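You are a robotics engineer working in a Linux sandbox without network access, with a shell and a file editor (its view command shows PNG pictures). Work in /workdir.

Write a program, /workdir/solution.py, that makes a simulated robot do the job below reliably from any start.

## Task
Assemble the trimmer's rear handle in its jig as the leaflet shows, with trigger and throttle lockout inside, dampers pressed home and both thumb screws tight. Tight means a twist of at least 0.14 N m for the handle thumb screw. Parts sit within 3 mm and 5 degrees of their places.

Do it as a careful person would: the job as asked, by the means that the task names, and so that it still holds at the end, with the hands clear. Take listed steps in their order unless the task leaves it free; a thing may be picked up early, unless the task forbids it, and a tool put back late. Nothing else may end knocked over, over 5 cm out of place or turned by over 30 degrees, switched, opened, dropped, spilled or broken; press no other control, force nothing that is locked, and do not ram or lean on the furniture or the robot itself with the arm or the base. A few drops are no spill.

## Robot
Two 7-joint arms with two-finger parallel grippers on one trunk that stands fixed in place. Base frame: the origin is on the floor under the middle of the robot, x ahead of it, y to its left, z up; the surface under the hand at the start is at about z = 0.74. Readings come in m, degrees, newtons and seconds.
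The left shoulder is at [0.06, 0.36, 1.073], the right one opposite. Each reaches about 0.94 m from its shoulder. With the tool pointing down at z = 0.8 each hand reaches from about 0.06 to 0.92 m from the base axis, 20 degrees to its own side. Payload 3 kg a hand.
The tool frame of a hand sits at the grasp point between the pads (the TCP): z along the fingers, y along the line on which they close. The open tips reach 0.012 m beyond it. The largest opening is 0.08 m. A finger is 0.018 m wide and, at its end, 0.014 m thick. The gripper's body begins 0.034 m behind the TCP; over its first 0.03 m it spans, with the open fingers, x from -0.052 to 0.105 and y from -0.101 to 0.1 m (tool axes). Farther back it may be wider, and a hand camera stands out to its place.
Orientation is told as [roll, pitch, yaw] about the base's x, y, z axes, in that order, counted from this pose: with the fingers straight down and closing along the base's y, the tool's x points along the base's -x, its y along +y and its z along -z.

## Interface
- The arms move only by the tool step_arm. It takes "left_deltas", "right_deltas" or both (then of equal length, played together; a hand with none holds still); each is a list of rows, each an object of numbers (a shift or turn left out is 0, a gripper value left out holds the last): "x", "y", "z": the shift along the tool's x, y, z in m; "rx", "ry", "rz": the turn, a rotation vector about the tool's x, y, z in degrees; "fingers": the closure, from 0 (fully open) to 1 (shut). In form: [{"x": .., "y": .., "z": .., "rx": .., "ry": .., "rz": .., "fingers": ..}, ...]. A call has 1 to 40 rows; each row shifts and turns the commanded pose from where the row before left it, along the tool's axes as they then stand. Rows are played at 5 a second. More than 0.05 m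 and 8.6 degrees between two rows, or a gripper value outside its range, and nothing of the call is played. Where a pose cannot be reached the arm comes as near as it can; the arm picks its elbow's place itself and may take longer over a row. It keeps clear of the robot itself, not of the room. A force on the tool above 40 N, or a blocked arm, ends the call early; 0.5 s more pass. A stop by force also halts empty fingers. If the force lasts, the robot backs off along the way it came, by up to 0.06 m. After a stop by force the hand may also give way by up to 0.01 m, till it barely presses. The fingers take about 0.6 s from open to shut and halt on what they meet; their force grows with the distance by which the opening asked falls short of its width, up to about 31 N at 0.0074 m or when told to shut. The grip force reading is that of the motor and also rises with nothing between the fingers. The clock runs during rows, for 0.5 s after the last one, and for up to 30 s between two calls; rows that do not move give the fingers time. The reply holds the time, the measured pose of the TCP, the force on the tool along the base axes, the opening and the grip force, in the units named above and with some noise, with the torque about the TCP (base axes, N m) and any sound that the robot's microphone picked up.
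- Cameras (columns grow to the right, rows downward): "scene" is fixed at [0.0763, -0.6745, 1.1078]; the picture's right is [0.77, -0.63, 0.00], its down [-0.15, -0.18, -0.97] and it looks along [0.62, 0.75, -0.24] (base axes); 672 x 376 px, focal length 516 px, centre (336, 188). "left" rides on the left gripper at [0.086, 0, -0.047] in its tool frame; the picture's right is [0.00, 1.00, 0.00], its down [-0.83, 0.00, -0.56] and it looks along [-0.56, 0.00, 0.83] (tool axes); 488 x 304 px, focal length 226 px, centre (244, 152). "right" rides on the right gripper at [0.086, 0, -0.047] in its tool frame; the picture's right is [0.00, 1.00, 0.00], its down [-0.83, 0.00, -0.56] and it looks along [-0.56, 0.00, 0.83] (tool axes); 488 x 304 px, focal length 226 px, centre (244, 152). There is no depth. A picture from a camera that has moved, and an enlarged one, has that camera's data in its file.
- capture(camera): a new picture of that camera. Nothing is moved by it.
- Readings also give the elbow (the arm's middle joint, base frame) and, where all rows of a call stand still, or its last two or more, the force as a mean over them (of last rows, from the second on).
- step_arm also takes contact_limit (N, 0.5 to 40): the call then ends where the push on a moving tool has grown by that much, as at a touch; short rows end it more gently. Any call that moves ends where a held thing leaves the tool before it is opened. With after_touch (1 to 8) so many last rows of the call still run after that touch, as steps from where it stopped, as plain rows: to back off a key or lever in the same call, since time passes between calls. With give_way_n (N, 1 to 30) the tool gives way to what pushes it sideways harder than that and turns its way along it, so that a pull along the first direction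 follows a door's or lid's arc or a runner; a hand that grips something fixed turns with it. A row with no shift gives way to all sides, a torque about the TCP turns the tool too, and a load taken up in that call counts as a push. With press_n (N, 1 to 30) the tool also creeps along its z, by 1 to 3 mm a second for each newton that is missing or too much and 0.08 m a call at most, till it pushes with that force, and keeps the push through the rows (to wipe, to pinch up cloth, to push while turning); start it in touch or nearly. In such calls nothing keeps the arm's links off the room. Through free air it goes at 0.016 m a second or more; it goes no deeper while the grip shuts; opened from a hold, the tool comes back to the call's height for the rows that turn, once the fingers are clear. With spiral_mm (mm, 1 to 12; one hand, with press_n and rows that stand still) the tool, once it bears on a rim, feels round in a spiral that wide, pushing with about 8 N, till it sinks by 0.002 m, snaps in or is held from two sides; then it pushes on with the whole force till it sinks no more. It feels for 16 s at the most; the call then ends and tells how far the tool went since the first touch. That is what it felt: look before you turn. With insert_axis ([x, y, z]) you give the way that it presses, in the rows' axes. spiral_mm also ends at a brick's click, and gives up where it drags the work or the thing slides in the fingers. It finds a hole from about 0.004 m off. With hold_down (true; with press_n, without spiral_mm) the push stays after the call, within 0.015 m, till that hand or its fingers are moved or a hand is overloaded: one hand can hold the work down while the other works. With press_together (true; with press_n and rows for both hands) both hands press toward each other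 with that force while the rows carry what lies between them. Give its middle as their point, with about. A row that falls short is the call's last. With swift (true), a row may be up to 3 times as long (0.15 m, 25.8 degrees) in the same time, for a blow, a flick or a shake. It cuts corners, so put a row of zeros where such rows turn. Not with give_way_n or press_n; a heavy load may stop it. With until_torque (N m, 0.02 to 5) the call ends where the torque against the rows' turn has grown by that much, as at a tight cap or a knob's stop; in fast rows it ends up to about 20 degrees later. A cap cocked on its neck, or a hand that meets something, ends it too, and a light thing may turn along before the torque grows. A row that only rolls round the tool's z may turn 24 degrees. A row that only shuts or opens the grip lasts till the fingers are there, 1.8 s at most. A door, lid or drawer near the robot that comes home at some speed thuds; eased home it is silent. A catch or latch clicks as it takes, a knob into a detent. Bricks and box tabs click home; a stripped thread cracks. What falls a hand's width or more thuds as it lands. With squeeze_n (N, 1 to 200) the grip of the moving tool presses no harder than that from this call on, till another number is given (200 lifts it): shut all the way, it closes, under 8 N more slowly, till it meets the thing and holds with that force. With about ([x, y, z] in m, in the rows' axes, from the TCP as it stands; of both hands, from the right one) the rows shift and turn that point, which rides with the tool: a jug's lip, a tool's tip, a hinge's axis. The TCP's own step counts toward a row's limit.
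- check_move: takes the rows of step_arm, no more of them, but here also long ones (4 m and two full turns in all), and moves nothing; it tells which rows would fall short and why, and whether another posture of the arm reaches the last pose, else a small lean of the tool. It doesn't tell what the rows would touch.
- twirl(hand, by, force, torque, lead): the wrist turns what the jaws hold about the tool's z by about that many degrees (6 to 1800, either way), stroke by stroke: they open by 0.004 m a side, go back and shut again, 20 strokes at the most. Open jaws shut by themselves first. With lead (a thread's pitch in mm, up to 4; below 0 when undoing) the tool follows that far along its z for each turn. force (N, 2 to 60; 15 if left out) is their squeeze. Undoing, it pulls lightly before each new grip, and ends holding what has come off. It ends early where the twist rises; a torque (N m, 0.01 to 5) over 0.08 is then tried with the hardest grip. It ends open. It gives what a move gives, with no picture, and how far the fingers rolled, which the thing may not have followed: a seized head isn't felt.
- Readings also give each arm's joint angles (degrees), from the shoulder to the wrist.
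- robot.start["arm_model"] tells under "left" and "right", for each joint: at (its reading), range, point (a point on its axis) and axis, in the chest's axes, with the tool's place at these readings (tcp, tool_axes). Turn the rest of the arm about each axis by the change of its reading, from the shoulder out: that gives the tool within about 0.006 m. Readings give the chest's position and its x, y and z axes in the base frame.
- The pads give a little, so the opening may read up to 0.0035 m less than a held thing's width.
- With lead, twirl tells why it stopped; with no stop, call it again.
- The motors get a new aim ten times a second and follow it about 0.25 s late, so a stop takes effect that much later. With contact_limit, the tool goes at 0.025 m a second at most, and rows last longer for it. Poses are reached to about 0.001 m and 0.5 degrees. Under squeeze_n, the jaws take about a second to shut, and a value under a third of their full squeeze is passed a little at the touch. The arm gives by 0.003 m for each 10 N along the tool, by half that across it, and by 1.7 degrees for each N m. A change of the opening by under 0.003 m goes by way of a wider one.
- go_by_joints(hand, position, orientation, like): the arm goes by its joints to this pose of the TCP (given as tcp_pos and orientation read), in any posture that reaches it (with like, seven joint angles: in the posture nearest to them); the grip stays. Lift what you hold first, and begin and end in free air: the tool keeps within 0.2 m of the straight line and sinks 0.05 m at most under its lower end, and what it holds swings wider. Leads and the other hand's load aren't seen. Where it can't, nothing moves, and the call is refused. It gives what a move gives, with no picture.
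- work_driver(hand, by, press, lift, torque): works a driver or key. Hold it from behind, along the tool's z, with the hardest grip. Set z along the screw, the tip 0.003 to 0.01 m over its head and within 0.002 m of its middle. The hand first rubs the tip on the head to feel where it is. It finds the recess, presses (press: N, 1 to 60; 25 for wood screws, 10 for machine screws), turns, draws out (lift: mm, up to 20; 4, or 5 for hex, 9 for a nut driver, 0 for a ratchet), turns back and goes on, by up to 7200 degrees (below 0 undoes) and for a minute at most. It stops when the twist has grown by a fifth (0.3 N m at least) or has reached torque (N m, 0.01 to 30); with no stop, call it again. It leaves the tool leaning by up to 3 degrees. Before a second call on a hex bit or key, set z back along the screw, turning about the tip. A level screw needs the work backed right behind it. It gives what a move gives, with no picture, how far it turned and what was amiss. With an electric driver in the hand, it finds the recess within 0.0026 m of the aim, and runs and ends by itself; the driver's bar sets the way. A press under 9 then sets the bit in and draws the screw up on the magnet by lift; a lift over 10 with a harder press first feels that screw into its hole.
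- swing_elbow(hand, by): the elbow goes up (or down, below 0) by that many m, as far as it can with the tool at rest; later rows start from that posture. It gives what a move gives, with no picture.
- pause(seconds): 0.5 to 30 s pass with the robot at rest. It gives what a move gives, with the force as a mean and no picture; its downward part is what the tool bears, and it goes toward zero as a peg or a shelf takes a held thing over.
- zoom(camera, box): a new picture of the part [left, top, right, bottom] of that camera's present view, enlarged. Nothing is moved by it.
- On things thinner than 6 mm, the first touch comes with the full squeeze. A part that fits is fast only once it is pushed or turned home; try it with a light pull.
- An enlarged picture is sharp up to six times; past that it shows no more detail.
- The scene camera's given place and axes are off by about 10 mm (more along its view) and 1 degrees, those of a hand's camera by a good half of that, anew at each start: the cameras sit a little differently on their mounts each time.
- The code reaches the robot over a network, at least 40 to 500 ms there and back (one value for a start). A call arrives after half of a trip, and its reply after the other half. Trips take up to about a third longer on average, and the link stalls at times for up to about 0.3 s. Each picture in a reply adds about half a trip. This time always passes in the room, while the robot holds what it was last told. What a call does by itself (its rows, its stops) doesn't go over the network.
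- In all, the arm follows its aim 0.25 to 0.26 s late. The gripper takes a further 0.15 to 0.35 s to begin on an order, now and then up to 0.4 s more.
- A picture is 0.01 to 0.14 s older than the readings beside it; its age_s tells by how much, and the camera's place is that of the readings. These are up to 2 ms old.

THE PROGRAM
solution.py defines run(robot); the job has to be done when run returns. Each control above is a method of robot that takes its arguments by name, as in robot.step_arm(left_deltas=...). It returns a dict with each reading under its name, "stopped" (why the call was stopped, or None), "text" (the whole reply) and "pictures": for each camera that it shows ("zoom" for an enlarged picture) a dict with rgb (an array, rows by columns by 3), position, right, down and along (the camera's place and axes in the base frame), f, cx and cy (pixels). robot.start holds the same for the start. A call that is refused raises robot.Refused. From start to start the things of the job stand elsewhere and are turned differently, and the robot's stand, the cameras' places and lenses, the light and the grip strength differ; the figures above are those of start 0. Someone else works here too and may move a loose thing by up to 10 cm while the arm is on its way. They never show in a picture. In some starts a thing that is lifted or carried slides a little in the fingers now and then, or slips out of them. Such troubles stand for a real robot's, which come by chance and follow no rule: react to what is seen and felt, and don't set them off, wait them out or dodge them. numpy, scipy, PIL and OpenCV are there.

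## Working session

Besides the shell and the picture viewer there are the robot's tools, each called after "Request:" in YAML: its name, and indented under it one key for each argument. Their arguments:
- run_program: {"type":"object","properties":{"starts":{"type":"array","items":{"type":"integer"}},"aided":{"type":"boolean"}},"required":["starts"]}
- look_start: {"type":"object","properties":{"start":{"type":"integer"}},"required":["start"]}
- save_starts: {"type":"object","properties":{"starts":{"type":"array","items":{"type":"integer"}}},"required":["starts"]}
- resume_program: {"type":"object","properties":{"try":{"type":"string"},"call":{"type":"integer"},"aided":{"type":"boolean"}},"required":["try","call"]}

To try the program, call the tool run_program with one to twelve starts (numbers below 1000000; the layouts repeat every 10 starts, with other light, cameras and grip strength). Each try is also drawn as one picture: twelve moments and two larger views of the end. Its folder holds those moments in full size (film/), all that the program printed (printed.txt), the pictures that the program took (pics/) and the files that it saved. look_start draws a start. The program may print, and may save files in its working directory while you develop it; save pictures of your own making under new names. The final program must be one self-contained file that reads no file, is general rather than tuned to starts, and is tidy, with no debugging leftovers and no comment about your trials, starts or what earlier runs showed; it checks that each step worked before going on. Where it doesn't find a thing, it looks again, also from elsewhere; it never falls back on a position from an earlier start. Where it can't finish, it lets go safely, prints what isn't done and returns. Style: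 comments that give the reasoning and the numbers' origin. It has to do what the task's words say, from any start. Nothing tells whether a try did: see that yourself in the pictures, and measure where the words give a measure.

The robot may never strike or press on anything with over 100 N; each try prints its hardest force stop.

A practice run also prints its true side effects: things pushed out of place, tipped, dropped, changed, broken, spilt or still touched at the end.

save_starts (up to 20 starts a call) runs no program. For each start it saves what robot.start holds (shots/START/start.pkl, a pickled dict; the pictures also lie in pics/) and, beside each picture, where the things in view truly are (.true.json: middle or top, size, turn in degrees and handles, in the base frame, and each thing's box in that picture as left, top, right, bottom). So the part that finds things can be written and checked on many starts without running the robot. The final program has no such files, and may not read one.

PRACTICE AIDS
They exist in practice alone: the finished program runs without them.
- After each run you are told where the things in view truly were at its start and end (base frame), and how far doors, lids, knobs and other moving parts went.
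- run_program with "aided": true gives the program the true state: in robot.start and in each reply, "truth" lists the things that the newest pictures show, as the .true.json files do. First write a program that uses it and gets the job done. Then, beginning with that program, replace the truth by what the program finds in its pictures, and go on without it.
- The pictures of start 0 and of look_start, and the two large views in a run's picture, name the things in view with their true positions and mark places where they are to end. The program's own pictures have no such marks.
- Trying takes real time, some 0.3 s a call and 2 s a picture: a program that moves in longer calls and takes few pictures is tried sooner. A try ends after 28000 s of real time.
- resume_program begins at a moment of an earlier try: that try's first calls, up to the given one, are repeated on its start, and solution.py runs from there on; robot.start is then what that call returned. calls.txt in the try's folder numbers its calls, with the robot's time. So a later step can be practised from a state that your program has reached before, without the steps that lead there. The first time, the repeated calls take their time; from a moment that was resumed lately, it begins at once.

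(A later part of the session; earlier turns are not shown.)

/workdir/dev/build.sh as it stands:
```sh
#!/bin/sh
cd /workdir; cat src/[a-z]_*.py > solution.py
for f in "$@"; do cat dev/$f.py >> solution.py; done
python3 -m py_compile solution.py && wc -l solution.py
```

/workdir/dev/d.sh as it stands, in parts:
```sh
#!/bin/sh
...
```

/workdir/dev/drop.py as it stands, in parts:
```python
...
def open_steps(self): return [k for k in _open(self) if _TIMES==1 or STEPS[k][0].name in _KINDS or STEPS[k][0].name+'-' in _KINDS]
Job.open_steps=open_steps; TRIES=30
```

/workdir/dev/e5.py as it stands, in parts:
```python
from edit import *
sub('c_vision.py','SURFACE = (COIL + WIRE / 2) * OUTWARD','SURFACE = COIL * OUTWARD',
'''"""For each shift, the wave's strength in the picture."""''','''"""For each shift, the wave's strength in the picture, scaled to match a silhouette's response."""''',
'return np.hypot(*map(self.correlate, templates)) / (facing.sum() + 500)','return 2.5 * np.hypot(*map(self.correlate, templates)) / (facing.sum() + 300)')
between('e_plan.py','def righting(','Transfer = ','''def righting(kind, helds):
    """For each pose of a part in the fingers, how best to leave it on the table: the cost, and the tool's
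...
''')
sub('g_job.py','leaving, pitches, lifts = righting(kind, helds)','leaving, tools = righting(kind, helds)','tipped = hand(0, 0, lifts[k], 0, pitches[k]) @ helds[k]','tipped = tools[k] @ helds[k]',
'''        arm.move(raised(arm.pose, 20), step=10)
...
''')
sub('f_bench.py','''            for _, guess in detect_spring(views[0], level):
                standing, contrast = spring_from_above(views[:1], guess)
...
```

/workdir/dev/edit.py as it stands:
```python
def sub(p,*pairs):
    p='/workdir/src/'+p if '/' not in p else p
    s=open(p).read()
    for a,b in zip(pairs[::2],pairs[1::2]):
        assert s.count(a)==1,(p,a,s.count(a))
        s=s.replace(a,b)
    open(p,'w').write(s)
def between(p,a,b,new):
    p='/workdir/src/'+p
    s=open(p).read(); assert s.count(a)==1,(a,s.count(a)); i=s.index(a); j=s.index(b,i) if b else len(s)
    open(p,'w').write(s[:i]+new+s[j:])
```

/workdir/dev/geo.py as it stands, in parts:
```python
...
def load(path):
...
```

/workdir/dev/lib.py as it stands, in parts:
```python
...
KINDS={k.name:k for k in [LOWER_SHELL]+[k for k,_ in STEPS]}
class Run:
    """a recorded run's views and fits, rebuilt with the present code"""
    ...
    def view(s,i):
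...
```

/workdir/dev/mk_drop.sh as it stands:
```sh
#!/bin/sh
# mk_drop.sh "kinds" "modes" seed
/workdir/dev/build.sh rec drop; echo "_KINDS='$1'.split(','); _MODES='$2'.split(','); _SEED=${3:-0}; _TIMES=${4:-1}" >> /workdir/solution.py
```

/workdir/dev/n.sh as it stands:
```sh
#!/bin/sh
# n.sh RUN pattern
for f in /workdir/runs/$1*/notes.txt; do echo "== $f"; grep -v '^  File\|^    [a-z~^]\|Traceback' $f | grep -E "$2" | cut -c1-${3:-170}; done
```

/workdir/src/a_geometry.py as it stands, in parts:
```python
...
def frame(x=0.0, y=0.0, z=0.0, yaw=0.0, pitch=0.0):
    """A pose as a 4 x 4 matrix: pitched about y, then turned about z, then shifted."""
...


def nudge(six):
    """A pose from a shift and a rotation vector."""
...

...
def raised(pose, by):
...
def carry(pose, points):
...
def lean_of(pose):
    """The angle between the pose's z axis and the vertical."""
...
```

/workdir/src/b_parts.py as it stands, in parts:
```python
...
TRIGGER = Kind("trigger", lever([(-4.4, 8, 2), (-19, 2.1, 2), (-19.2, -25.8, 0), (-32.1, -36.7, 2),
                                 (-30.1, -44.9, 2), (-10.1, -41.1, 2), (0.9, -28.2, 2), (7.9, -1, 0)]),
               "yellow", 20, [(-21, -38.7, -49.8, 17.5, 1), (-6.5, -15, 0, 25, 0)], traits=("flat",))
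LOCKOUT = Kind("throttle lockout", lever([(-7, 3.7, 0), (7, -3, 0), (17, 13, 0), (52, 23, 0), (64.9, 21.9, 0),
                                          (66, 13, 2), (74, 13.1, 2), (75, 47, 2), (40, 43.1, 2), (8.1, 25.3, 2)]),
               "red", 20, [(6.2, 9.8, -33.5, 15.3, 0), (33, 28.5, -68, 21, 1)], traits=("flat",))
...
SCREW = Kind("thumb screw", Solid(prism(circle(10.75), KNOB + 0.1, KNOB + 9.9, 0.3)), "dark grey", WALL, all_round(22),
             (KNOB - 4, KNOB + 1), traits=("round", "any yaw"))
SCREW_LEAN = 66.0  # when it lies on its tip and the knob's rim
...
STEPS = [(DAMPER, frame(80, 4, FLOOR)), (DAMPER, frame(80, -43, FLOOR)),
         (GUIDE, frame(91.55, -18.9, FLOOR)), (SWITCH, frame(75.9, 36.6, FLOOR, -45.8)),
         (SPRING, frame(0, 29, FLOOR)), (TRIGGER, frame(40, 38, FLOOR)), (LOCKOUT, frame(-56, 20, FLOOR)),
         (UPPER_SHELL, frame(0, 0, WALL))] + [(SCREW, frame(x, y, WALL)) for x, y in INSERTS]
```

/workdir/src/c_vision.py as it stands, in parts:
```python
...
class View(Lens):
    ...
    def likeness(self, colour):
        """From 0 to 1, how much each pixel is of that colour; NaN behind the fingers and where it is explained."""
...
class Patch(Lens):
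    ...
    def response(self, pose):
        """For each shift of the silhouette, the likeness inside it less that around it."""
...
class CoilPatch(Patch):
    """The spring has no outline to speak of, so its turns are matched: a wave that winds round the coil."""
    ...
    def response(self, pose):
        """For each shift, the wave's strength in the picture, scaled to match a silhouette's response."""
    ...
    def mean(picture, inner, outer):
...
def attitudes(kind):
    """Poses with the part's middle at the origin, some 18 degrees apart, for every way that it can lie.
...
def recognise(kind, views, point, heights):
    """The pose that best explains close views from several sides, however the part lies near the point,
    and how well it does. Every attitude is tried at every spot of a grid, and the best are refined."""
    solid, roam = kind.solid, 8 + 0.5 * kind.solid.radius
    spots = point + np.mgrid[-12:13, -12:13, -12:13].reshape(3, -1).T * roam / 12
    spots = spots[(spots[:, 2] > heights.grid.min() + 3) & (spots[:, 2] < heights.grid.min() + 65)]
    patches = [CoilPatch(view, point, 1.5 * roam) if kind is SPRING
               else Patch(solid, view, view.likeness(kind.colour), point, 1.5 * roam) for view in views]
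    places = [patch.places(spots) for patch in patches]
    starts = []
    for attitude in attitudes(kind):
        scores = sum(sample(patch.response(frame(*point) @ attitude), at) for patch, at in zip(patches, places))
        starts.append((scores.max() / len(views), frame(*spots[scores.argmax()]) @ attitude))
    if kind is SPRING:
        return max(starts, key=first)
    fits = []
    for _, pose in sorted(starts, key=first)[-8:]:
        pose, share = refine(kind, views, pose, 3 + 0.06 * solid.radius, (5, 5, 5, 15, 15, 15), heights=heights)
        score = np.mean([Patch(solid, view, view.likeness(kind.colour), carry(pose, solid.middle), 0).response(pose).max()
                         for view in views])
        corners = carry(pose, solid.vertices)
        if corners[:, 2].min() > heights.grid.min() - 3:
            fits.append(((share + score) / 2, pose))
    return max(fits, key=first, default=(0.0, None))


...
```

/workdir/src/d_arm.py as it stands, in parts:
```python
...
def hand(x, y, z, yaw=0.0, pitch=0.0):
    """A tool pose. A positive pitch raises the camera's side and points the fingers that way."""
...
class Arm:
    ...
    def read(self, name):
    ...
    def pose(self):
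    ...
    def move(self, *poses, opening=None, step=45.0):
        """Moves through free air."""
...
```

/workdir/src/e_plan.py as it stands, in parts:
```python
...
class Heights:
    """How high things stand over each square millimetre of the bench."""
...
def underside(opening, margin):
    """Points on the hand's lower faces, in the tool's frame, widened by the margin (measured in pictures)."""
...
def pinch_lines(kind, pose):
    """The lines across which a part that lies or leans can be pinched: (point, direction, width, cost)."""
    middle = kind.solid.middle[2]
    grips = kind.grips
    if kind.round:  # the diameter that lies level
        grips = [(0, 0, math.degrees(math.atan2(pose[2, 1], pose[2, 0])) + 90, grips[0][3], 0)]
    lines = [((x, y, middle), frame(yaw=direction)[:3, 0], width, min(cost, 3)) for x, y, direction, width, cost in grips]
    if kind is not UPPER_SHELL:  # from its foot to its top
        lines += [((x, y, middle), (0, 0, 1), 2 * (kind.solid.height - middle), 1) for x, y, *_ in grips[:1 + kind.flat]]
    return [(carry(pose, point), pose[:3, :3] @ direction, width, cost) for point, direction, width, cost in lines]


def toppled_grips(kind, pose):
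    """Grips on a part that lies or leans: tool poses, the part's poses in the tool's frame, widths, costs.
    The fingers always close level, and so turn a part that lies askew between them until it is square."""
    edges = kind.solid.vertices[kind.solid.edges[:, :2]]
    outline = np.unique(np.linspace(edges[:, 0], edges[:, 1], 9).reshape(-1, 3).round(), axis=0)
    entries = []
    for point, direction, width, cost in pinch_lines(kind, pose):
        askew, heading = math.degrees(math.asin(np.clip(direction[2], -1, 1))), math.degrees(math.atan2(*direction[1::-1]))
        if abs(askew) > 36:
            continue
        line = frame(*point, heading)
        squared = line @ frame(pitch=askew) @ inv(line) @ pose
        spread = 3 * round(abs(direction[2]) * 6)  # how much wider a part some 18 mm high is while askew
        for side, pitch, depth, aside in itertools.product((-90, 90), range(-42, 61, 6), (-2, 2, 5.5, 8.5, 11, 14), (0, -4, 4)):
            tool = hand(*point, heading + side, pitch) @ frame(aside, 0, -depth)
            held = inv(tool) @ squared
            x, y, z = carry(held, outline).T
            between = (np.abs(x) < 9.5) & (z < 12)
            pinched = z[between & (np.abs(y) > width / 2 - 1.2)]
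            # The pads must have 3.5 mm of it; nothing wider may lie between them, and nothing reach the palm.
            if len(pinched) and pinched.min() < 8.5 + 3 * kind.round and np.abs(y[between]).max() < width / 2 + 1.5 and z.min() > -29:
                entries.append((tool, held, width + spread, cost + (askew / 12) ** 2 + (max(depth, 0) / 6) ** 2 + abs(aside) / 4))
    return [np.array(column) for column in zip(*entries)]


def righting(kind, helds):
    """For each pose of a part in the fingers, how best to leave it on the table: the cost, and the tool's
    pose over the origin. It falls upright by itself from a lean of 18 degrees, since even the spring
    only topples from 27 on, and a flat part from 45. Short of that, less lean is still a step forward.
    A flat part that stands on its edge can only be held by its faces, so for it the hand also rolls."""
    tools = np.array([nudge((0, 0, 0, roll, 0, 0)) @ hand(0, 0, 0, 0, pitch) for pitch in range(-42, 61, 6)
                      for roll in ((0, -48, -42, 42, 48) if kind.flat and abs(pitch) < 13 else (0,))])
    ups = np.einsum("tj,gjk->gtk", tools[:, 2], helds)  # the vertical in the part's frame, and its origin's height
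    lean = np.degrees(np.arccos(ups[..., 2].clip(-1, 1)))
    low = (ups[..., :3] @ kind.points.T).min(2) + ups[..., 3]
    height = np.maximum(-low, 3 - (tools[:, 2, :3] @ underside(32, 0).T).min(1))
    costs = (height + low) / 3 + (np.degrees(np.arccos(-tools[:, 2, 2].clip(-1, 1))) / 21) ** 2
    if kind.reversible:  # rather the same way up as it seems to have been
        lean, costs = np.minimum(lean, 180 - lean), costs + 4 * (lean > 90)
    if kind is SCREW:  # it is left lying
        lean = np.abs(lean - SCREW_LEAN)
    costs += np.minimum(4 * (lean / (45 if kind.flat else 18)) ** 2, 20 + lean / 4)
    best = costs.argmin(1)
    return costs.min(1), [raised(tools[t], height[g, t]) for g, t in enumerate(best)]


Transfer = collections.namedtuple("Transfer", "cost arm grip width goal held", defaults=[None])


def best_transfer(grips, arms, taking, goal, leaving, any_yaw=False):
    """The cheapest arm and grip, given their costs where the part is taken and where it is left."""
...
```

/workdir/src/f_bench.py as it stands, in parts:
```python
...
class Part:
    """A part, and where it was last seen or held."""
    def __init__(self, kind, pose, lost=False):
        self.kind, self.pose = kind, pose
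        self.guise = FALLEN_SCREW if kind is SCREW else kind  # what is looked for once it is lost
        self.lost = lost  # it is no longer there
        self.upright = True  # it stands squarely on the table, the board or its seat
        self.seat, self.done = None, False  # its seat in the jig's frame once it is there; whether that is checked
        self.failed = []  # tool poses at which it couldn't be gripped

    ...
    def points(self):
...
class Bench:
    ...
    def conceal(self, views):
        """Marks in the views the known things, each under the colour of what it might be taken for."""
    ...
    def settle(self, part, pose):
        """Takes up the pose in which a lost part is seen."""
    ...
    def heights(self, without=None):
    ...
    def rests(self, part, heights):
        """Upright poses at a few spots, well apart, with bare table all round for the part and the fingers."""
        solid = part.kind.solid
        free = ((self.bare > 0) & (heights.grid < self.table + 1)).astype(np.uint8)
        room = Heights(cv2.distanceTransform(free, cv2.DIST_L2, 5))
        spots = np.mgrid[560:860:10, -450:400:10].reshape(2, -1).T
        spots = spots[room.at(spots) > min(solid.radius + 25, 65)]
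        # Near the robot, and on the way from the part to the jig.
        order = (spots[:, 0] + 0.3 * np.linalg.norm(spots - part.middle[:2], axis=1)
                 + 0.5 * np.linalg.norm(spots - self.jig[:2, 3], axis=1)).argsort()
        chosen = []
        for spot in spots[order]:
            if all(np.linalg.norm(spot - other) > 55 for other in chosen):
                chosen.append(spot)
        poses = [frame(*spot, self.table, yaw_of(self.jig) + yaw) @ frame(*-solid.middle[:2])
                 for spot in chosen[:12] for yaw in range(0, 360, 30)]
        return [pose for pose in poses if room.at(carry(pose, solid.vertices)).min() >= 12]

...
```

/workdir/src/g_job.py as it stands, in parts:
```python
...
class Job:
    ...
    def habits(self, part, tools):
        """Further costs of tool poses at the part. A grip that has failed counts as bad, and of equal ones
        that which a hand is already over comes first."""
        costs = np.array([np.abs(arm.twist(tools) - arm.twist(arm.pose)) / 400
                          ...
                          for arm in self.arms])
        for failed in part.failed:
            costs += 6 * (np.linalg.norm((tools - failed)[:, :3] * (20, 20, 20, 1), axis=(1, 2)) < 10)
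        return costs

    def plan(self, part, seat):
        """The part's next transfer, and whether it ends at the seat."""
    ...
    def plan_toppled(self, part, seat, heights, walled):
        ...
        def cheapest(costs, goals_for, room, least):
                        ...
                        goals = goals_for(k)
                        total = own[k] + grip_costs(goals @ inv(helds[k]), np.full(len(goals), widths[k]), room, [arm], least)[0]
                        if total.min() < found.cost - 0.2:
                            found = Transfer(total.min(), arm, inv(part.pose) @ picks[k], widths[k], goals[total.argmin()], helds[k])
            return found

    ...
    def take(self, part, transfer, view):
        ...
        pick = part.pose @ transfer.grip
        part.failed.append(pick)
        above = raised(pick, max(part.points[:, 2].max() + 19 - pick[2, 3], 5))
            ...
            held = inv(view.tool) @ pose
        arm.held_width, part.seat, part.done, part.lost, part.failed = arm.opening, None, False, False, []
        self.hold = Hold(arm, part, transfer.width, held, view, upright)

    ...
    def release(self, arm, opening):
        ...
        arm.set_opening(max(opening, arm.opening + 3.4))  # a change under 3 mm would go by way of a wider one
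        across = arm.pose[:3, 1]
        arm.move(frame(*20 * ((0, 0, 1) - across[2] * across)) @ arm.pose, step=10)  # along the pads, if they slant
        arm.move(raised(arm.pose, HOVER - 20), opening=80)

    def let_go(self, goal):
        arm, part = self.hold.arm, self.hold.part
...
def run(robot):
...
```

```bash
cd /workdir/dev; cat > e6.py <<'EOF'
from edit import *
between('e_plan.py','def righting(','Transfer = ','''def righting(kind, helds):
    """For each pose of a part in the fingers, how best to leave it on the table: the cost, and the tool's
    pose over the origin. It falls upright by itself from a lean of 18 degrees, since even the spring
    only topples from 27 on, and a flat part from 40. Short of that, less lean is still a step forward.
    A flat part that stands on its edge can only be held by its faces. The hand then rolls by the 30
    degrees that its body allows, and draws the part on over as it lets go."""
    rolls, pitches = np.array([(0, pitch) for pitch in range(-42, 61, 6)] + [(-30, 0), (30, 0)] * kind.flat).T
    tools = np.array([nudge((0, 0, 0, roll, 0, 0)) @ hand(0, 0, 0, 0, pitch) for roll, pitch in zip(rolls, pitches)])
    ups = np.einsum("tj,gjk->gtk", tools[:, 2], helds)  # the vertical in the part's frame, and its origin's height
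    lean = np.degrees(np.arccos(ups[..., 2].clip(-1, 1)))
    low = (ups[..., :3] @ kind.points.T).min(2) + ups[..., 3]
    height = np.maximum(-low, 3 - (tools[:, 2, :3] @ underside(32, 0).T).min(1))
    # It should be let go on the table, and have little left to fall.
    costs = (height + low) + (height + ups @ np.r_[kind.solid.middle, 1]) / 3 + (pitches / 21) ** 2
    if kind.reversible:  # rather the same way up as it seems to have been
        lean, costs = np.minimum(lean, 180 - lean), costs + 4 * (lean > 90)
    if kind is SCREW:  # it is left lying
        lean = np.abs(lean - SCREW_LEAN)
    share = np.where((rolls != 0) & (np.abs(lean - 60) < 8), 1, lean / (40 if kind.flat else 18))
    costs += np.where(share < 1.4, 4 * share ** 2, 30 + lean / 3)
    best = costs.argmin(1)
    return costs.min(1), [raised(tools[t], height[g, t]) for g, t in enumerate(best)]


''')
sub('g_job.py','''        across = arm.pose[:3, 1]
        arm.move(frame(*20 * ((0, 0, 1) - across[2] * across)) @ arm.pose, step=10)  # along the pads, if they slant
''','''        across = arm.pose[:3, 1]
        if abs(across[2]) > 0.3:  # rolled: the upper finger draws the part on over
            arm.move(frame(*-40 * np.sign(across[2]) * across[:2]) @ arm.pose, step=4)
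        arm.move(raised(arm.pose, 20), step=10)
''')
EOF
./py e6.py; cat > t35.py <<'EOF'
exec(open("lib.py").read())
import cProfile,pstats
r=Run('020_start0'); b=r.job.bench; b.others,b.bare=r.meta['others'],r.meta['bare']
f=[f for f in r.fits if f[6]=='recognise'][3]
b.parts=[Part(KINDS[n],p,l) for n,p,l in f[4]['parts']]
views=b.conceal([r.view(v) for v in f[1]])
cProfile.run('s,p=recognise(TRIGGER,views,f[2],b.heights())','/tmp/prof'); pstats.Stats('/tmp/prof').sort_stats('tottime').print_stats(7)
part=[q for q in b.parts if q.kind is TRIGGER][0]; b.settle(part,p)
for a in r.job.arms: a.room=Heights(b.others)
r.job.plan(part,b.jig@STEPS[5][1])
EOF
./py t35.py | cut -c1-150 | grep -v '^$'
```

```text
Tue Dec 22 01:30:19 2026    /tmp/prof
         1716767 function calls in 39.735 seconds
   Ordered by: internal time
   List reduced from 220 to 7 due to restriction <7>
   ncalls  tottime  percall  cumtime  percall filename:lineno(function)
     7704   17.286    0.002   17.286    0.002 {matchTemplate}
     7899    5.826    0.001   13.097    0.002 <string>:156(mask)
   840965    4.328    0.000    4.328    0.000 {fillPoly}
     8256    3.345    0.000    3.345    0.000 {remap}
     7704    0.869    0.000   32.300    0.004 <string>:535(response)
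    31178    0.714    0.000    0.714    0.000 {method 'reduce' of 'numpy.ufunc' objects}
     7704    0.579    0.000    0.579    0.000 {dilate}
  settled trigger False [626.79105793 -13.24357496 755.54255997] 89.2431397390908 5.749587003816146
plan trigger right via [601.  -3.] lean 60 cost 15.145160823630482 pitch 5.999999999999999 2.0084993681218116e-15 yaw -105.13569140035759 grip [-26.42
```

```bash
cd /workdir/dev; cat > e7.py <<'EOF'
from edit import *
sub('c_vision.py','''    for attitude in attitudes(kind):
        scores =''','''    for attitude in sorted(attitudes(kind), key=lambda one: -patches[0].response(frame(*point) @ one).max())[:300]:
        scores =''','view.likeness(kind.colour), point, 1.5 * roam) for view in views]','view.likeness(kind.colour), point, 1.3 * roam, 20) for view in views]',
'CoilPatch(view, point, 1.5 * roam)','CoilPatch(view, point, 1.3 * roam)',
'''Every attitude is tried at every spot of a grid, and the best are refined."""''','''The attitudes that suit the first view are tried at every spot of a grid, and the
    best are refined."""''')
EOF
./py e7.py; cat > t36.py <<'EOF'
exec(open("lib.py").read())
note=lambda *a:None
for run in sys.argv[1:]:
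  r=Run(run); b=r.job.bench; b.others,b.bare=r.meta['others'],r.meta['bare']
  for f in [f for f in r.fits if f[6]=='recognise'][:9]:
    kind=KINDS[f[0]]; b.parts=[Part(KINDS[n],p,l) for n,p,l in f[4]['parts']]
    views=b.conceal([r.view(v) for v in f[1]]); pt=f[2] if f[2].ndim==1 else carry(f[2],kind.solid.middle)
    t=time.time(); s,p=recognise(Part(kind,None).guise,views,pt,b.heights()); p0,s0=f[5]
    print(views[0].call,f[0],round(s0,2),round(s,2),None if p is None or p0 is None else (np.linalg.norm(carry(p,kind.solid.middle)-carry(p0,kind.solid.middle)).round(1),round(lean_of(p0)),round(lean_of(p))),round(time.time()-t))
EOF
./py t36.py 019_start0 & ./py t36.py 019_start1 > /tmp/o1; wait; cat /tmp/o1
```

```text
95 damper 0.87 0.87 (np.float64(0.0), 1, 1) 3
150 damper 0.41 0.82 (np.float64(4.0), 39, 45) 3
156 damper 0.89 0.9 (np.float64(0.0), 44, 44) 3
186 damper 0.94 0.94 (np.float64(0.0), 0, 0) 3
240 cable guide 0.66 0.66 (np.float64(0.0), 1, 1) 9
297 stop switch 0.9 0.9 (np.float64(0.0), 2, 2) 9
376 return spring 0.04 0.18 (np.float64(6.3), 36, 78) 18
434 trigger 0.91 0.91 (np.float64(0.0), 180, 180) 15
466 trigger 0.94 0.94 (np.float64(0.1), 89, 89) 15
96 damper 0.92 0.92 (np.float64(0.0), 1, 1) 3
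150 damper 0.83 0.81 (np.float64(0.1), 3, 2) 3
203 cable guide 0.54 0.57 (np.float64(0.1), 40, 40) 9
209 cable guide 0.58 0.61 (np.float64(0.1), 40, 40) 10
239 cable guide 0.87 0.87 (np.float64(0.0), 1, 1) 9
289 stop switch 0.9 0.9 (np.float64(0.0), 1, 1) 8
374 return spring 0.2 0.8 (np.float64(2.1), 81, 90) 19
382 return spring 0.05 0.26 (np.float64(12.8), 0, 90) 18
391 return spring 0.04 0.33 (np.float64(5.0), 18, 60) 19
```

```bash
cd /workdir/dev; sed -i 's/TRIES=30/TRIES=4*_TIMES+6/' drop.py; ./mk_drop.sh "trigger,throttle lockout" "way" 0 4
```

```text
1998 solution.py
```

Request:
run_program:
  starts: [0,3]
  aided: true

```text
start 0: the program crashed; ended at 0 s after 0 calls; force stops 0; side effects: none; picture: runs/021_start0/film.png
truly, at the start (base frame, m): upper handle shell middle [0.823, 0.277, 0.747], turned 61.0 degrees; throttle trigger middle [0.604, 0.191, 0.749], turned 40.0 degrees; throttle lockout lever middle [0.582, 0.339, 0.749], turned 49.0 degrees; return spring middle [0.758, -0.198, 0.749], turned 31.0 degrees; stop switch middle [0.83, -0.155, 0.749], turned -46.0 degrees; throttle cable guide middle [0.629, -0.225, 0.749], turned -140.0 degrees; vibration damper middle [0.671, -0.248, 0.749], turned 23.0 degrees; vibration damper middle [0.722, -0.23, 0.749], turned 90.0 degrees; handle thumb screw middle [0.899, -0.304, 0.757], turned -135.0 degrees; handle thumb screw middle [0.893, -0.139, 0.757], turned 56.0 degrees; line eyelet middle [0.665, -0.41, 0.75], turned -90.0 degrees; screw block middle [0.85, -0.25, 0.753], turned -90.0 degrees; line eyelet middle [0.665, -0.485, 0.75], turned -84.0 degrees; line head housing middle [0.795, -0.48, 0.761], turned -80.0 degrees; lower handle shell middle [0.769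, 0.001, 0.763], turned -90.0 degrees; feed spring middle [0.67, -0.59, 0.747], turned -90.0 degrees
truly, at the end (base frame, m): upper handle shell middle [0.823, 0.277, 0.747], turned 61.0 degrees; throttle trigger middle [0.604, 0.191, 0.749], turned 40.0 degrees; throttle lockout lever middle [0.582, 0.339, 0.749], turned 49.0 degrees; return spring middle [0.758, -0.198, 0.749], turned 31.0 degrees; stop switch middle [0.83, -0.155, 0.749], turned -46.0 degrees; throttle cable guide middle [0.629, -0.225, 0.749], turned -140.0 degrees; vibration damper middle [0.671, -0.248, 0.749], turned 23.0 degrees; vibration damper middle [0.722, -0.23, 0.749], turned 90.0 degrees; handle thumb screw middle [0.899, -0.304, 0.757], turned -135.0 degrees; handle thumb screw middle [0.893, -0.139, 0.757], turned 56.0 degrees; line eyelet middle [0.665, -0.41, 0.75], turned -90.0 degrees; screw block middle [0.85, -0.25, 0.753], turned -90.0 degrees; line eyelet middle [0.665, -0.485, 0.75], turned -84.0 degrees; line head housing middle [0.795, -0.48, 0.761], turned -80.0 degrees; lower handle shell middle [0.769, 0.001, 0.763], turned -90.0 degrees; feed spring middle [0.67, -0.59, 0.747], turned -90.0 degrees
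Traceback (most recent call last):
  File "solution.py", line 1998, in <module>
    Job.open_steps=open_steps; TRIES=4*_TIMES+6
                                       ^^^^^^
NameError: name '_TIMES' is not defined

start 3: the program crashed; ended at 0 s after 0 calls; force stops 0; side effects: none; picture: runs/021_start3/film.png
truly, at the start (base frame, m): upper handle shell middle [0.785, 0.109, 0.747], turned -106.0 degrees; throttle trigger middle [0.625, -0.098, 0.749], turned 156.0 degrees; throttle lockout lever middle [0.653, 0.219, 0.749], turned -90.0 degrees; return spring middle [0.884, -0.136, 0.749], turned -112.0 degrees; stop switch middle [0.728, -0.46, 0.749], turned 9.0 degrees; throttle cable guide middle [0.622, -0.317, 0.749], turned -13.0 degrees; vibration damper middle [0.762, -0.306, 0.749], turned -1.0 degrees; vibration damper middle [0.612, -0.487, 0.749], turned -50.0 degrees; handle thumb screw middle [0.693, -0.296, 0.757], turned -166.0 degrees; handle thumb screw middle [0.778, -0.356, 0.757], turned 104.0 degrees; line eyelet middle [0.665, -0.56, 0.75], turned -90.0 degrees
truly, at the end (base frame, m): upper handle shell middle [0.785, 0.109, 0.747], turned -106.0 degrees; throttle trigger middle [0.625, -0.098, 0.749], turned 156.0 degrees; throttle lockout lever middle [0.653, 0.219, 0.749], turned -90.0 degrees; return spring middle [0.884, -0.136, 0.749], turned -112.0 degrees; stop switch middle [0.728, -0.46, 0.749], turned 9.0 degrees; throttle cable guide middle [0.622, -0.317, 0.749], turned -13.0 degrees; vibration damper middle [0.762, -0.306, 0.749], turned -1.0 degrees; vibration damper middle [0.612, -0.487, 0.749], turned -50.0 degrees; handle thumb screw middle [0.693, -0.296, 0.757], turned -166.0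 degrees; handle thumb screw middle [0.778, -0.356, 0.757], turned 104.0 degrees; line eyelet middle [0.665, -0.56, 0.75], turned -90.0 degrees
Traceback (most recent call last):
  File "solution.py", line 1998, in <module>
    Job.open_steps=open_steps; TRIES=4*_TIMES+6
                                       ^^^^^^
NameError: name '_TIMES' is not defined
```

```bash
cd /workdir/dev; ./d.sh 021
```

```text
== /workdir/runs/021*/notes.txt

grep: /workdir/runs/021*/notes.txt: No such file or directory
```

```bash
cd /workdir/dev; sed -i 's/; TRIES=4\*_TIMES+6//' drop.py; sed -i 's/_TIMES=${4:-1}/_TIMES=${4:-1}; TRIES=4*_TIMES+8/' mk_drop.sh; echo 'cd /workdir; dev/py -c "exec(open(\"/workdir/solution.py\").read())"' >> mk_drop.sh; ./mk_drop.sh "trigger,throttle lockout" "way" 0 4; python3 -m pyflakes ../solution.py 2>&1 | head -5
```

```text
1998 solution.py
python3.13: No module named pyflakes
```

Request:
run_program:
  starts: [0,3]
  aided: true

```text
start 0: the program ran to its end; ended at 2437 s after 1215 calls; force stops 0; side effects: none; picture: runs/022_start0/film.png
truly, at the start (base frame, m): upper handle shell middle [0.823, 0.277, 0.747], turned 61.0 degrees; throttle trigger middle [0.604, 0.191, 0.749], turned 40.0 degrees; throttle lockout lever middle [0.582, 0.339, 0.749], turned 49.0 degrees; return spring middle [0.758, -0.198, 0.749], turned 31.0 degrees; stop switch middle [0.83, -0.155, 0.749], turned -46.0 degrees; throttle cable guide middle [0.629, -0.225, 0.749], turned -140.0 degrees; vibration damper middle [0.671, -0.248, 0.749], turned 23.0 degrees; vibration damper middle [0.722, -0.23, 0.749], turned 90.0 degrees; handle thumb screw middle [0.899, -0.304, 0.757], turned -135.0 degrees; handle thumb screw middle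 [0.893, -0.139, 0.757], turned 56.0 degrees; line eyelet middle [0.665, -0.41, 0.75], turned -90.0 degrees; screw block middle [0.85, -0.25, 0.753], turned -90.0 degrees; line eyelet middle [0.665, -0.485, 0.75], turned -84.0 degrees; line head housing middle [0.795, -0.48, 0.761], turned -80.0 degrees; lower handle shell middle [0.769, 0.001, 0.763], turned -90.0 degrees; feed spring middle [0.67, -0.59, 0.747], turned -90.0 degrees
truly, at the end (base frame, m): upper handle shell middle [0.823, 0.277, 0.747], turned 61.0 degrees; throttle trigger middle [0.789, -0.033, 0.765], turned -89.0 degrees; throttle lockout lever middle [0.628, 0.159, 0.757], turned -87.0 degrees; return spring middle [0.758, -0.198, 0.749], turned 31.0 degrees; stop switch middle [0.83, -0.155, 0.749], turned -46.0 degrees; throttle cable guide middle [0.629, -0.225, 0.749], turned -140.0 degrees; vibration damper middle [0.671, -0.248, 0.749], turned 23.0 degrees; vibration damper middle [0.722, -0.23, 0.749], turned 90.0 degrees; handle thumb screw middle [0.899, -0.304, 0.757], turned -135.0 degrees; handle thumb screw middle [0.893, -0.139, 0.757], turned 56.0 degrees; feed spring middle [0.67, -0.59, 0.747], turned -90.0 degrees; line eyelet middle [0.665, -0.485, 0.75], turned -84.0 degrees; line eyelet middle [0.665, -0.41, 0.75], turned -90.0 degrees; cracked pulley middle [0.795, 0.695, 0.756], turned -90.0 degrees; line head housing middle [0.795, -0.48, 0.761], turned -80.0 degrees; scrap tray middle [0.81, 0.86, 0.754], turned -90.0 degrees
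Trying again: the part has slipped out of the fingers.
Trying again: the part has slipped out of the fingers.
Trying again: the part has slipped out of the fingers.
Trying again: the part has slipped out of the fingers.
Trying again: the part has slipped out of the fingers.
Trying again: the part has slipped out of the fingers.
Trying again: the part has slipped out of the fingers.
Trying again: the part has slipped out of the fingers.
Stopped: 24 tries have failed. Not done: throttle lockout.
calls 1215 cpu 566.1

start 3: the program ran to its end; ended at 526 s after 296 calls; force stops 0; side effects: rh trigger on the floor; picture: runs/022_start3/film.png
truly, at the start (base frame, m): upper handle shell middle [0.785, 0.109, 0.747], turned -106.0 degrees; throttle trigger middle [0.625, -0.098, 0.749], turned 156.0 degrees; throttle lockout lever middle [0.653, 0.219, 0.749], turned -90.0 degrees; return spring middle [0.884, -0.136, 0.749], turned -112.0 degrees; stop switch middle [0.728, -0.46, 0.749], turned 9.0 degrees; throttle cable guide middle [0.622, -0.317, 0.749], turned -13.0 degrees; vibration damper middle [0.762, -0.306, 0.749], turned -1.0 degrees; vibration damper middle [0.612, -0.487, 0.749], turned -50.0 degrees; handle thumb screw middle [0.693, -0.296, 0.757], turned -166.0 degrees; handle thumb screw middle [0.778, -0.356, 0.757], turned 104.0 degrees; line eyelet middle [0.665, -0.56, 0.75], turned -90.0 degrees
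truly, at the end (base frame, m): upper handle shell middle [0.785, 0.109, 0.747], turned -106.0 degrees; throttle trigger middle [0.728, -0.085, 0.009], turned 129.0 degrees; throttle lockout lever middle [0.653, 0.219, 0.749], turned -90.0 degrees; stop switch middle [0.728, -0.46, 0.749], turned 9.0 degrees; throttle cable guide middle [0.622, -0.317, 0.749], turned -13.0 degrees; vibration damper middle [0.762, -0.306, 0.749], turned -1.0 degrees; vibration damper middle [0.612, -0.487, 0.749], turned -50.0 degrees; handle thumb screw middle [0.693, -0.296, 0.757], turned -166.0 degrees; handle thumb screw middle [0.778, -0.356, 0.757], turned 104.0 degrees; line eyelet middle [0.665, -0.56, 0.75], turned -90.0 degrees; cracked pulley middle [0.795, 0.545, 0.756], turned -90.0 degrees; scrap tray middle [0.81, 0.71, 0.754], turned -90.0 degrees; friction plate middle [0.905, 0.545, 0.747], turned -90.0 degrees; screw block middle [0.85, -0.4, 0.753], turned -90.0 degrees
Trying again: the part has slipped out of the fingers.
Trying again: the part has slipped out of the fingers.
Stopped: the trigger is nowhere to be seen. Not done: trigger, throttle lockout.
calls 296 cpu 142.8
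```

```bash
cd /workdir/dev; ./d.sh 022
```

```text
== /workdir/runs/022_start0/notes.txt

82 trigger: L lean1(713,85,776) >1/c4 L up(620,39,749)
143 trigger: L lean143(771,-37,770) >112/c99 L lean90(644,-1,755) >60/c15 L lean89(618,5,755) >60/c15 L lean89(619,6,755) >60/c15 L lean89(618,12,755) >60/c15 L lean88(622,6,755) >60/c15 L lean89(623,13,755) >60/c15 L up(619,23,749)
414 trigger: L up(638,-46,749)
446 trigger: L up(657,-70,749)
499 lockout: L up(638,278,749)
527 lockout: L up(707,170,749)
556 lockout: L up(889,143,749) >0/c11 L up(620,150,749)
615 lockout: L lean89(754,45,772) >60/c17 L lean89(631,157,757) >60/c16 L lean89(631,159,757) >60/c16 L lean89(626,158,757) >60/c16 L lean89(631,158,758) >60/c16 L lean89(630,157,757) >60/c16 L lean89(629,158,758) >60/c16 L lean89(634,156,757) >60/c16 L lean89

== /workdir/runs/022_start3/notes.txt

86 trigger: L lean179(627,-127,749) >90/c89 L lean90(618,-136,755) >60/c14 L lean88(619,-143,755) >60/c15 L L L L L
```

```bash
cd /workdir/dev; cat > calls.py <<'EOF'
# calls.py RUN name lo-hi: arm readings and the truth of the named thing
import pickle,glob,sys,numpy as np
start,log=pickle.load(open(glob.glob(f'/workdir/runs/{sys.argv[1]}*/log.pkl')[0],'rb'))
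lo,hi=map(int,sys.argv[3].split('-'))
for i in range(lo-1,hi):
    n,k,r=log[i]
    if n!='zoom' and isinstance(r,dict):
        s=k.get('hand') or ('left' if 'left_deltas' in k else 'right')
        T=r.get('truth',[]); T=T if isinstance(T,list) else T.get('things',T)
        t=[(*[round(1000*v) for v in t['centre']],round(t.get('yaw')),t.get('tilt')) for t in T if sys.argv[2] in t['name']]
        print(i+1,s[0],[round(1000*v) for v in r[s+'_tcp_pos']],[round(v) for v in r[s+'_orientation']],round(1000*r[s+'_opening'],1),[round(v) for v in r[s+'_ft_force']],*t,r.get('heard') or '',(r['stopped'] or '')[:50])
EOF
./n.sh 022_start3 "plan|lower|shut" 150 | tail -8; ./py calls.py 022_start3 trigger 136-185; ls -la --time-style=full-iso ../runs/022_start*/film.png ../runs/018*/film.png ../runs/019*/film.png ../runs/020*/film.png | cut -c30-; uptime
```

```text
114     lower [-1.42 0.39 -1.51] [-0.1, 0.0, 0.7] stopped in row 13 (right hand): the forc None
135 plan trigger right via [ 640. -136.] lean 60 cost 14.93 pitch -6.00 -0.00 yaw -105.14 grip [-26.43 -37.83 9.46] 19.00
139     lower [-1.84 0.58 0.05] [-0.6, -0.5, 0.1] None None
143   shut 18.50 29.10 [-0.2, 0.4, -0.8]
148     lower [0.14 -0.09 -1.71] [0.2, 0.7, 0.7] stopped in row 12 (right hand): the forc None
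169 plan trigger right via [ 607. -125.] lean 60 cost 15.11 pitch 6.00 0.00 yaw -105.45 grip [-26.42 -37.8 9.62] 19.00
173     lower [-0.75 -0.25 -0.4] [0.4, 0.2, 0.3] None None
176   shut 18.70 28.80 [0.4, 1.3, 0.0]
136 r [603, -153, 824] [0, -6, 52] 80.0 [0, 0, 0] (618, -136, 755, 52, 90)  
137 r [604, -153, 788] [0, -6, 52] 27.2 [0, 0, 0] (618, -136, 755, 52, 90)  
138 r [605, -154, 788] [0, -6, 52] 27.2 [0, 0, 0] (618, -136, 755, 52, 90)  
139 r [606, -154, 764] [0, -6, 52] 27.2 [-1, 0, 0] (618, -136, 755, 52, 90)  
140 r [606, -154, 764] [0, -6, 52] 27.2 [1, 0, 1] (618, -136, 755, 52, 90)  
141 r [604, -153, 764] [0, -6, 52] 27.2 [-2, 0, 1] (618, -136, 755, 52, 90)  
142 r [604, -153, 764] [0, -6, 52] 18.5 [0, 0, 0] (618, -136, 755, 52, 90)  
143 r [604, -153, 764] [0, -6, 52] 18.5 [0, 0, -1] (618, -136, 755, 52, 90)  
145 r [604, -154, 788] [0, -6, 52] 18.5 [0, 1, 0] (617, -137, 779, 52, 90)  
146 r [598, -134, 798] [-30, 0, 0] 18.5 [0, -1, -1] (620, -141, 789, -72, 60)  
147 r [599, -134, 789] [-30, 0, 0] 18.5 [0, 0, 0] (621, -140, 779, -72, 60)  
148 r [598, -134, 769] [-30, 0, 0] 18.5 [0, 1, 1] (619, -140, 759, -72, 60)  stopped in row 12 (right hand): the force on the t
149 r [598, -134, 769] [-30, 0, 0] 27.4 [0, 0, 0] (619, -146, 755, -14, 90)  
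150 r [599, -100, 768] [-30, 0, 0] 27.4 [1, 0, 1] (617, -141, 756, -46, 90)  
151 r [599, -100, 789] [-30, 0, 0] 27.4 [0, 0, 0] (619, -143, 755, -46, 90)  
152 r [600, -98, 828] [-30, 0, 0] 79.7 [0, 0, 0] (619, -143, 755, -46, 90)  
153 r [600, -100, 841] [-30, 0, 0] 79.7 [1, 0, 0] (619, -143, 755, -46, 90)  
154 r [579, -156, 908] [0, 34, -158] 79.7 [0, 0, 0] (619, -143, 755, -46, 90)  
159 r [620, -145, 914] [0, 16, 91] 79.7 [0, 0, 1] (619, -143, 755, -46, 90)  
164 r [579, -133, 847] [0, 34, 172] 79.7 [-1, 0, 0] (619, -143, 755, -46, 90)  
166 r [642, -148, 854] [0, -2, 161] 79.7 [0, 0, 1] (619, -143, 755, -46, 90)  
168 r [608, -157, 855] [0, -2, 51] 79.7 [-1, 0, 0] (619, -143, 755, -46, 90)  
170 r [604, -126, 825] [0, 6, 134] 79.7 [0, -1, 0] (619, -143, 755, -46, 90)  
171 r [602, -126, 789] [0, 6, 134] 26.5 [0, 1, 0] (619, -143, 755, -46, 90)  
172 r [604, -127, 789] [0, 6, 134] 26.5 [0, -1, 0] (619, -143, 755, -46, 90)  
173 r [604, -127, 765] [0, 6, 134] 26.5 [0, 0, 0] (619, -143, 755, -46, 90)  
174 r [603, -127, 765] [0, 6, 134] 26.5 [0, 0, 0] (619, -143, 755, -46, 90)  
175 r [603, -128, 765] [0, 6, 134] 18.7 [1, 0, 0] (619, -144, 755, -46, 90)  
176 r [603, -128, 765] [0, 6, 134] 18.7 [0, 1, 0] (619, -144, 755, -46, 90)  
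178 r [604, -128, 787] [0, 6, 134] 18.7 [1, 1, -1] (619, -144, 777, -46, 90)  
179 r [608, -132, 841] [0, 5, 102] 0.0 [1, 1, 0] (561, -59, 82, -8, 108) thud, thud stopped in row 9 (right hand): the held thing left
180 r [586, -151, 909] [0, 34, -158] 80.3 [-1, 0, -1] (728, -85, 9, 129, 180)  
185 r [628, -140, 914] [0, 16, 92] 80.3 [0, 0, 0] (728, -85, 9, 129, 180)  
727 1970-01-01 00:00:00.000000000 +0000 ../runs/018_start1/film.png
495 1970-01-01 00:00:00.000000000 +0000 ../runs/018_start2/film.png
460 1970-01-01 00:00:00.000000000 +0000 ../runs/018_start3/film.png
372 1970-01-01 00:00:00.000000000 +0000 ../runs/019_start0/film.png
456 1970-01-01 00:00:00.000000000 +0000 ../runs/019_start1/film.png
128 1970-01-01 00:00:00.000000000 +0000 ../runs/020_start0/film.png
053 1970-01-01 00:00:00.000000000 +0000 ../runs/022_start0/film.png
527 1970-01-01 00:00:00.000000000 +0000 ../runs/022_start3/film.png
 02:34:38 up  8:27,  0 users,  load average: 0.11, 0.20, 0.19
```

```bash
cd /workdir/dev; cat > e8.py <<'EOF'
from edit import *
between('e_plan.py','def righting(','Transfer = ','''def righting(kind, helds):
    """For each pose of a part in the fingers, how best to leave it on the table: the cost, and the tool's
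    pose over the origin. It falls upright by itself from a lean of 18 degrees, since even the spring
    only topples from 27 on, and a flat part from 35. Short of that, less lean is still a step forward."""
    pitches = np.arange(-42, 61, 6)
    tools = np.array([hand(0, 0, 0, 0, pitch) for pitch in pitches])
    ups = np.einsum("tj,gjk->gtk", tools[:, 2], helds)  # the vertical in the part's frame, and its origin's height
    lean = np.degrees(np.arccos(ups[..., 2].clip(-1, 1)))
    low = (ups[..., :3] @ kind.points.T).min(2) + ups[..., 3]
    height = np.maximum(-low, 3 - (tools[:, 2, :3] @ underside(32, 0).T).min(1))
    costs = (height + low) + (pitches / 21) ** 2  # each millimetre that it would drop counts
    if kind.reversible:  # rather the same way up as it seems to have been
        lean, costs = np.minimum(lean, 180 - lean), costs + 4 * (lean > 90)
    if kind is SCREW:  # it is left lying
        lean = np.abs(lean - SCREW_LEAN)
    share = lean / (35 if kind.flat else 18)
    outcome = np.where(share < 1.4, 4 * share ** 2, 30 + lean / 3)
    if kind is LOCKOUT:  # on its edge it is too long to be pinched end to end, so it is first stood on its flat end
        outcome = np.minimum(outcome, 30 + (np.degrees(np.arccos(-ups[..., 0].clip(-1, 1))) / 3) ** 2)
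    best = (costs + outcome).argmin(1)
    return (costs + outcome).min(1), [raised(tools[t], height[g, t]) for g, t in enumerate(best)]


''')
sub('e_plan.py','''    grips = kind.grips
    if kind.round:  # the diameter that lies level
        grips = [(0, 0, math.degrees(math.atan2(pose[2, 1], pose[2, 0])) + 90, grips[0][3], 0)]
''','''    grips, level = kind.grips, math.degrees(math.atan2(pose[2, 1], pose[2, 0])) + 90  # the direction that lies level
    if kind.round:
        grips = [(0, 0, level, grips[0][3], 0)]
''','''    return [(carry(pose, point), pose''','''    if kind.flat and abs(pose[2, 2]) < 0.8:  # a lever on its edge: from end to end, if they are nearly opposite
        across = frame(yaw=level)[:3, 0]
        ends = kind.points[np.argsort(kind.points @ across)[[0, -1]], :2]
        width = (ends[1] - ends[0]) @ across[:2]
        if 0.92 * math.dist(*ends) < width < 70:
            lines.append(((*ends.mean(0), middle), across, width, 2))
    return [(carry(pose, point), pose''',
'''            pinched = z[between & (np.abs(y) > width / 2 - 1.2)]
            # The pads must have 3.5 mm of it; nothing wider may lie between them, and nothing reach the palm.
            if len(pinched) and pinched.min() < 8.5 + 3 * kind.round and np.abs(y[between]).max() < width / 2 + 1.5 and z.min() > -29:
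''','''            # Each pad must have 3.5 mm of it; nothing wider may lie between them, and nothing reach the palm.
            touched = y[(np.abs(x) < 7.5) & (z < 8.5 + 3 * kind.round) & (z > -12)]
            if len(touched) and np.ptp(touched) > width - 2.4 and np.abs(y[between]).max() < width / 2 + 1.5 and z.min() > -29:
''','(-2, 2, 5.5, 8.5, 11, 14)','(-5, -2, 2, 5.5, 8.5, 11, 14)')
sub('g_job.py','''        across = arm.pose[:3, 1]
        if abs(across[2]) > 0.3:  # rolled: the upper finger draws the part on over
            arm.move(frame(*-40 * np.sign(across[2]) * across[:2]) @ arm.pose, step=4)
''','','''            costs += 6 * (np.linalg.norm((tools - failed)[:, :3] * (20, 20, 20, 1), axis=(1, 2)) < 10)''','''            costs += 6 * (np.linalg.norm((tools - part.pose @ failed)[:, :3] * (20, 20, 20, 1), axis=(1, 2)) < 10)''',
'part.failed.append(pick)','part.failed.append(transfer.grip)',
'''        arm.held_width, part.seat, part.done, part.lost, part.failed = arm.opening, None, False, False, []
''','''        arm.held_width, part.seat, part.done, part.lost = arm.opening, None, False, False
        if upright:  # else the grip has only worked once the part stands
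            part.failed = []
''','room, [arm], least)[0]\n','room, [arm], least)[0]\n                        total += np.arange(len(goals)) / 100  # the better spots come first\n')
sub('f_bench.py','# tool poses at which it couldn\'t be gripped','# grips that haven\'t worked on it','''        # Near the robot, and on the way from the part to the jig.
        order = (spots[:, 0] + 0.3''','''        # In easy reach, but back from the table's edge, and on the way from the part to the jig.
        order = (np.maximum(spots[:, 0] - 700, 3 * (700 - spots[:, 0])) + 0.3''')
EOF
./py e8.py; cat > t35.py <<'EOF'
exec(open("lib.py").read())
r=Run('022_start0'); b=r.job.bench; b.others,b.bare=r.meta['others'],r.meta['bare']
for a in r.job.arms: a.room=Heights(b.others)
F=[f for f in r.fits if f[6]=='recognise']
def plan(kind,f,p):
    b.parts=[Part(KINDS[n],q,l) for n,q,l in f[4]['parts']]
    part=[q for q in b.parts if q.kind is kind][0]; b.settle(part,p); t=time.time()
    T,d=r.job.plan(part,b.jig@STEPS[5+(kind is LOCKOUT)][1]); print('    up',T.goal[2,:3].round(2),'lowest',carry(T.goal,kind.points)[:,2].min().round(1),round(time.time()-t,1)); return T
def note(*a): print(' '.join(str(np.round(x,1)) if not isinstance(x,str) else x for x in a))
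for i in (2,3,4,15,16):
    f=F[i]; T=plan(KINDS[f[0]],f,f[5][0])
up=frame(700,200,740+75)@frame(pitch=90); T=plan(LOCKOUT,f,up)
plan(LOCKOUT,f,frame(700,200,759)@frame(pitch=180))
EOF
./py t35.py | cut -c1-170
```

```text
Traceback (most recent call last):
  File "/workdir/dev/t35.py", line 11, in <module>
    f=F[i]; T=plan(KINDS[f[0]],f,f[5][0])
              ~~~~^^^^^^^^^^^^^^^^^^^^^^^
  File "/workdir/dev/t35.py", line 7, in plan
    part=[q for q in b.parts if q.kind is kind][0]; b.settle(part,p); t=time.time()
                                                    ~~~~~~~~^^^^^^^^
  File "<string>", line 1399, in settle
  File "/workdir/dev/t35.py", line 9, in note
    def note(*a): print(' '.join(str(np.round(x,1)) if not isinstance(x,str) else x for x in a))
                        ~~~~~~~~^^^^^^^^^^^^^^^^^^^^^^^^^^^^^^^^^^^^^^^^^^^^^^^^^^^^^^^^^^^^^^^
  File "/workdir/dev/t35.py", line 9, in <genexpr>
    def note(*a): print(' '.join(str(np.round(x,1)) if not isinstance(x,str) else x for x in a))
                                     ~~~~~~~~^^^^^
numpy._core._exceptions._UFuncOutputCastingError: Cannot cast ufunc 'multiply' output from dtype('float64') to dtype('bool') with casting rule 'same_kind'
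```

```bash
cd /workdir/dev; sed -i 's/if not isinstance(x,str) else x for/if not isinstance(x,(str,bool)) else str(x) for/' t35.py; ./py t35.py 2>&1| cut -c1-170
```

```text
  settled trigger False [771.1 -37.9 770.3] 143.5 4.6
plan trigger right via [698. 202.] lean 112 cost 90.0 pitch -0.0 -42.0 yaw -77.6 grip [-11.5 -14.4  -1.1] 34.0
    up [ 0.    0.93 -0.38] lowest 740.2 0.6
  settled trigger False [644.   -1.3 755.8] 90.8 -5.9
plan trigger right via [691. 209.] lean 25 cost 17.0 pitch 36.0 -30.0 yaw -15.6 grip [-22.8 -15.9  11.1] 58.6
    up [-0.4   0.11  0.91] lowest 740.2 1.1
  settled trigger False [618.5   5.9 755.2] 89.5 5.5
plan trigger left via [721. 188.] lean 24 cost 11.6 pitch 36.0 -30.0 yaw -15.4 grip [-15.4 -17.9  10.7] 58.6
    up [-0.38  0.11  0.92] lowest 740.2 1.3
  settled throttle lockout True [620.8 150.8 749.7] 0.0 0.7
plan throttle lockout left direct cost 2.7 pitch -12.0 -12.0 yaw 56.5 grip [ 5.2  8.3 24.4] 15.3
    up [0. 0. 1.] lowest 756.2 0.1
  settled throttle lockout False [754.5  45.4 772.9] 89.6 7.2
plan throttle lockout left via [680. 184.] lean 90 cost 58.9 pitch -42.0 60.0 yaw 17.6 grip [7.6 3.1 9.5] 19.0
    up [-1.  -0.1 -0. ] lowest 740.2 0.5
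  settled throttle lockout False [709.5 219.4 781.5] 90.0 15.8
plan throttle lockout left via [680. 181.] lean 90 cost 31.8 pitch -0.0 0.0 yaw -45.0 grip [8.2 9.8 9.5] 19.0
    up [-1.  0.  0.] lowest 740.2 0.8
  settled throttle lockout False [666.5 219.4 749.5] 180.0 2.8
plan throttle lockout left via [707. 206.] lean 96 cost 78.4 pitch 42.0 -42.0 yaw 56.5 grip [4.7 7.5 0.5] 15.3
    up [-0.55 -0.83 -0.1 ] lowest 740.2 0.7
```

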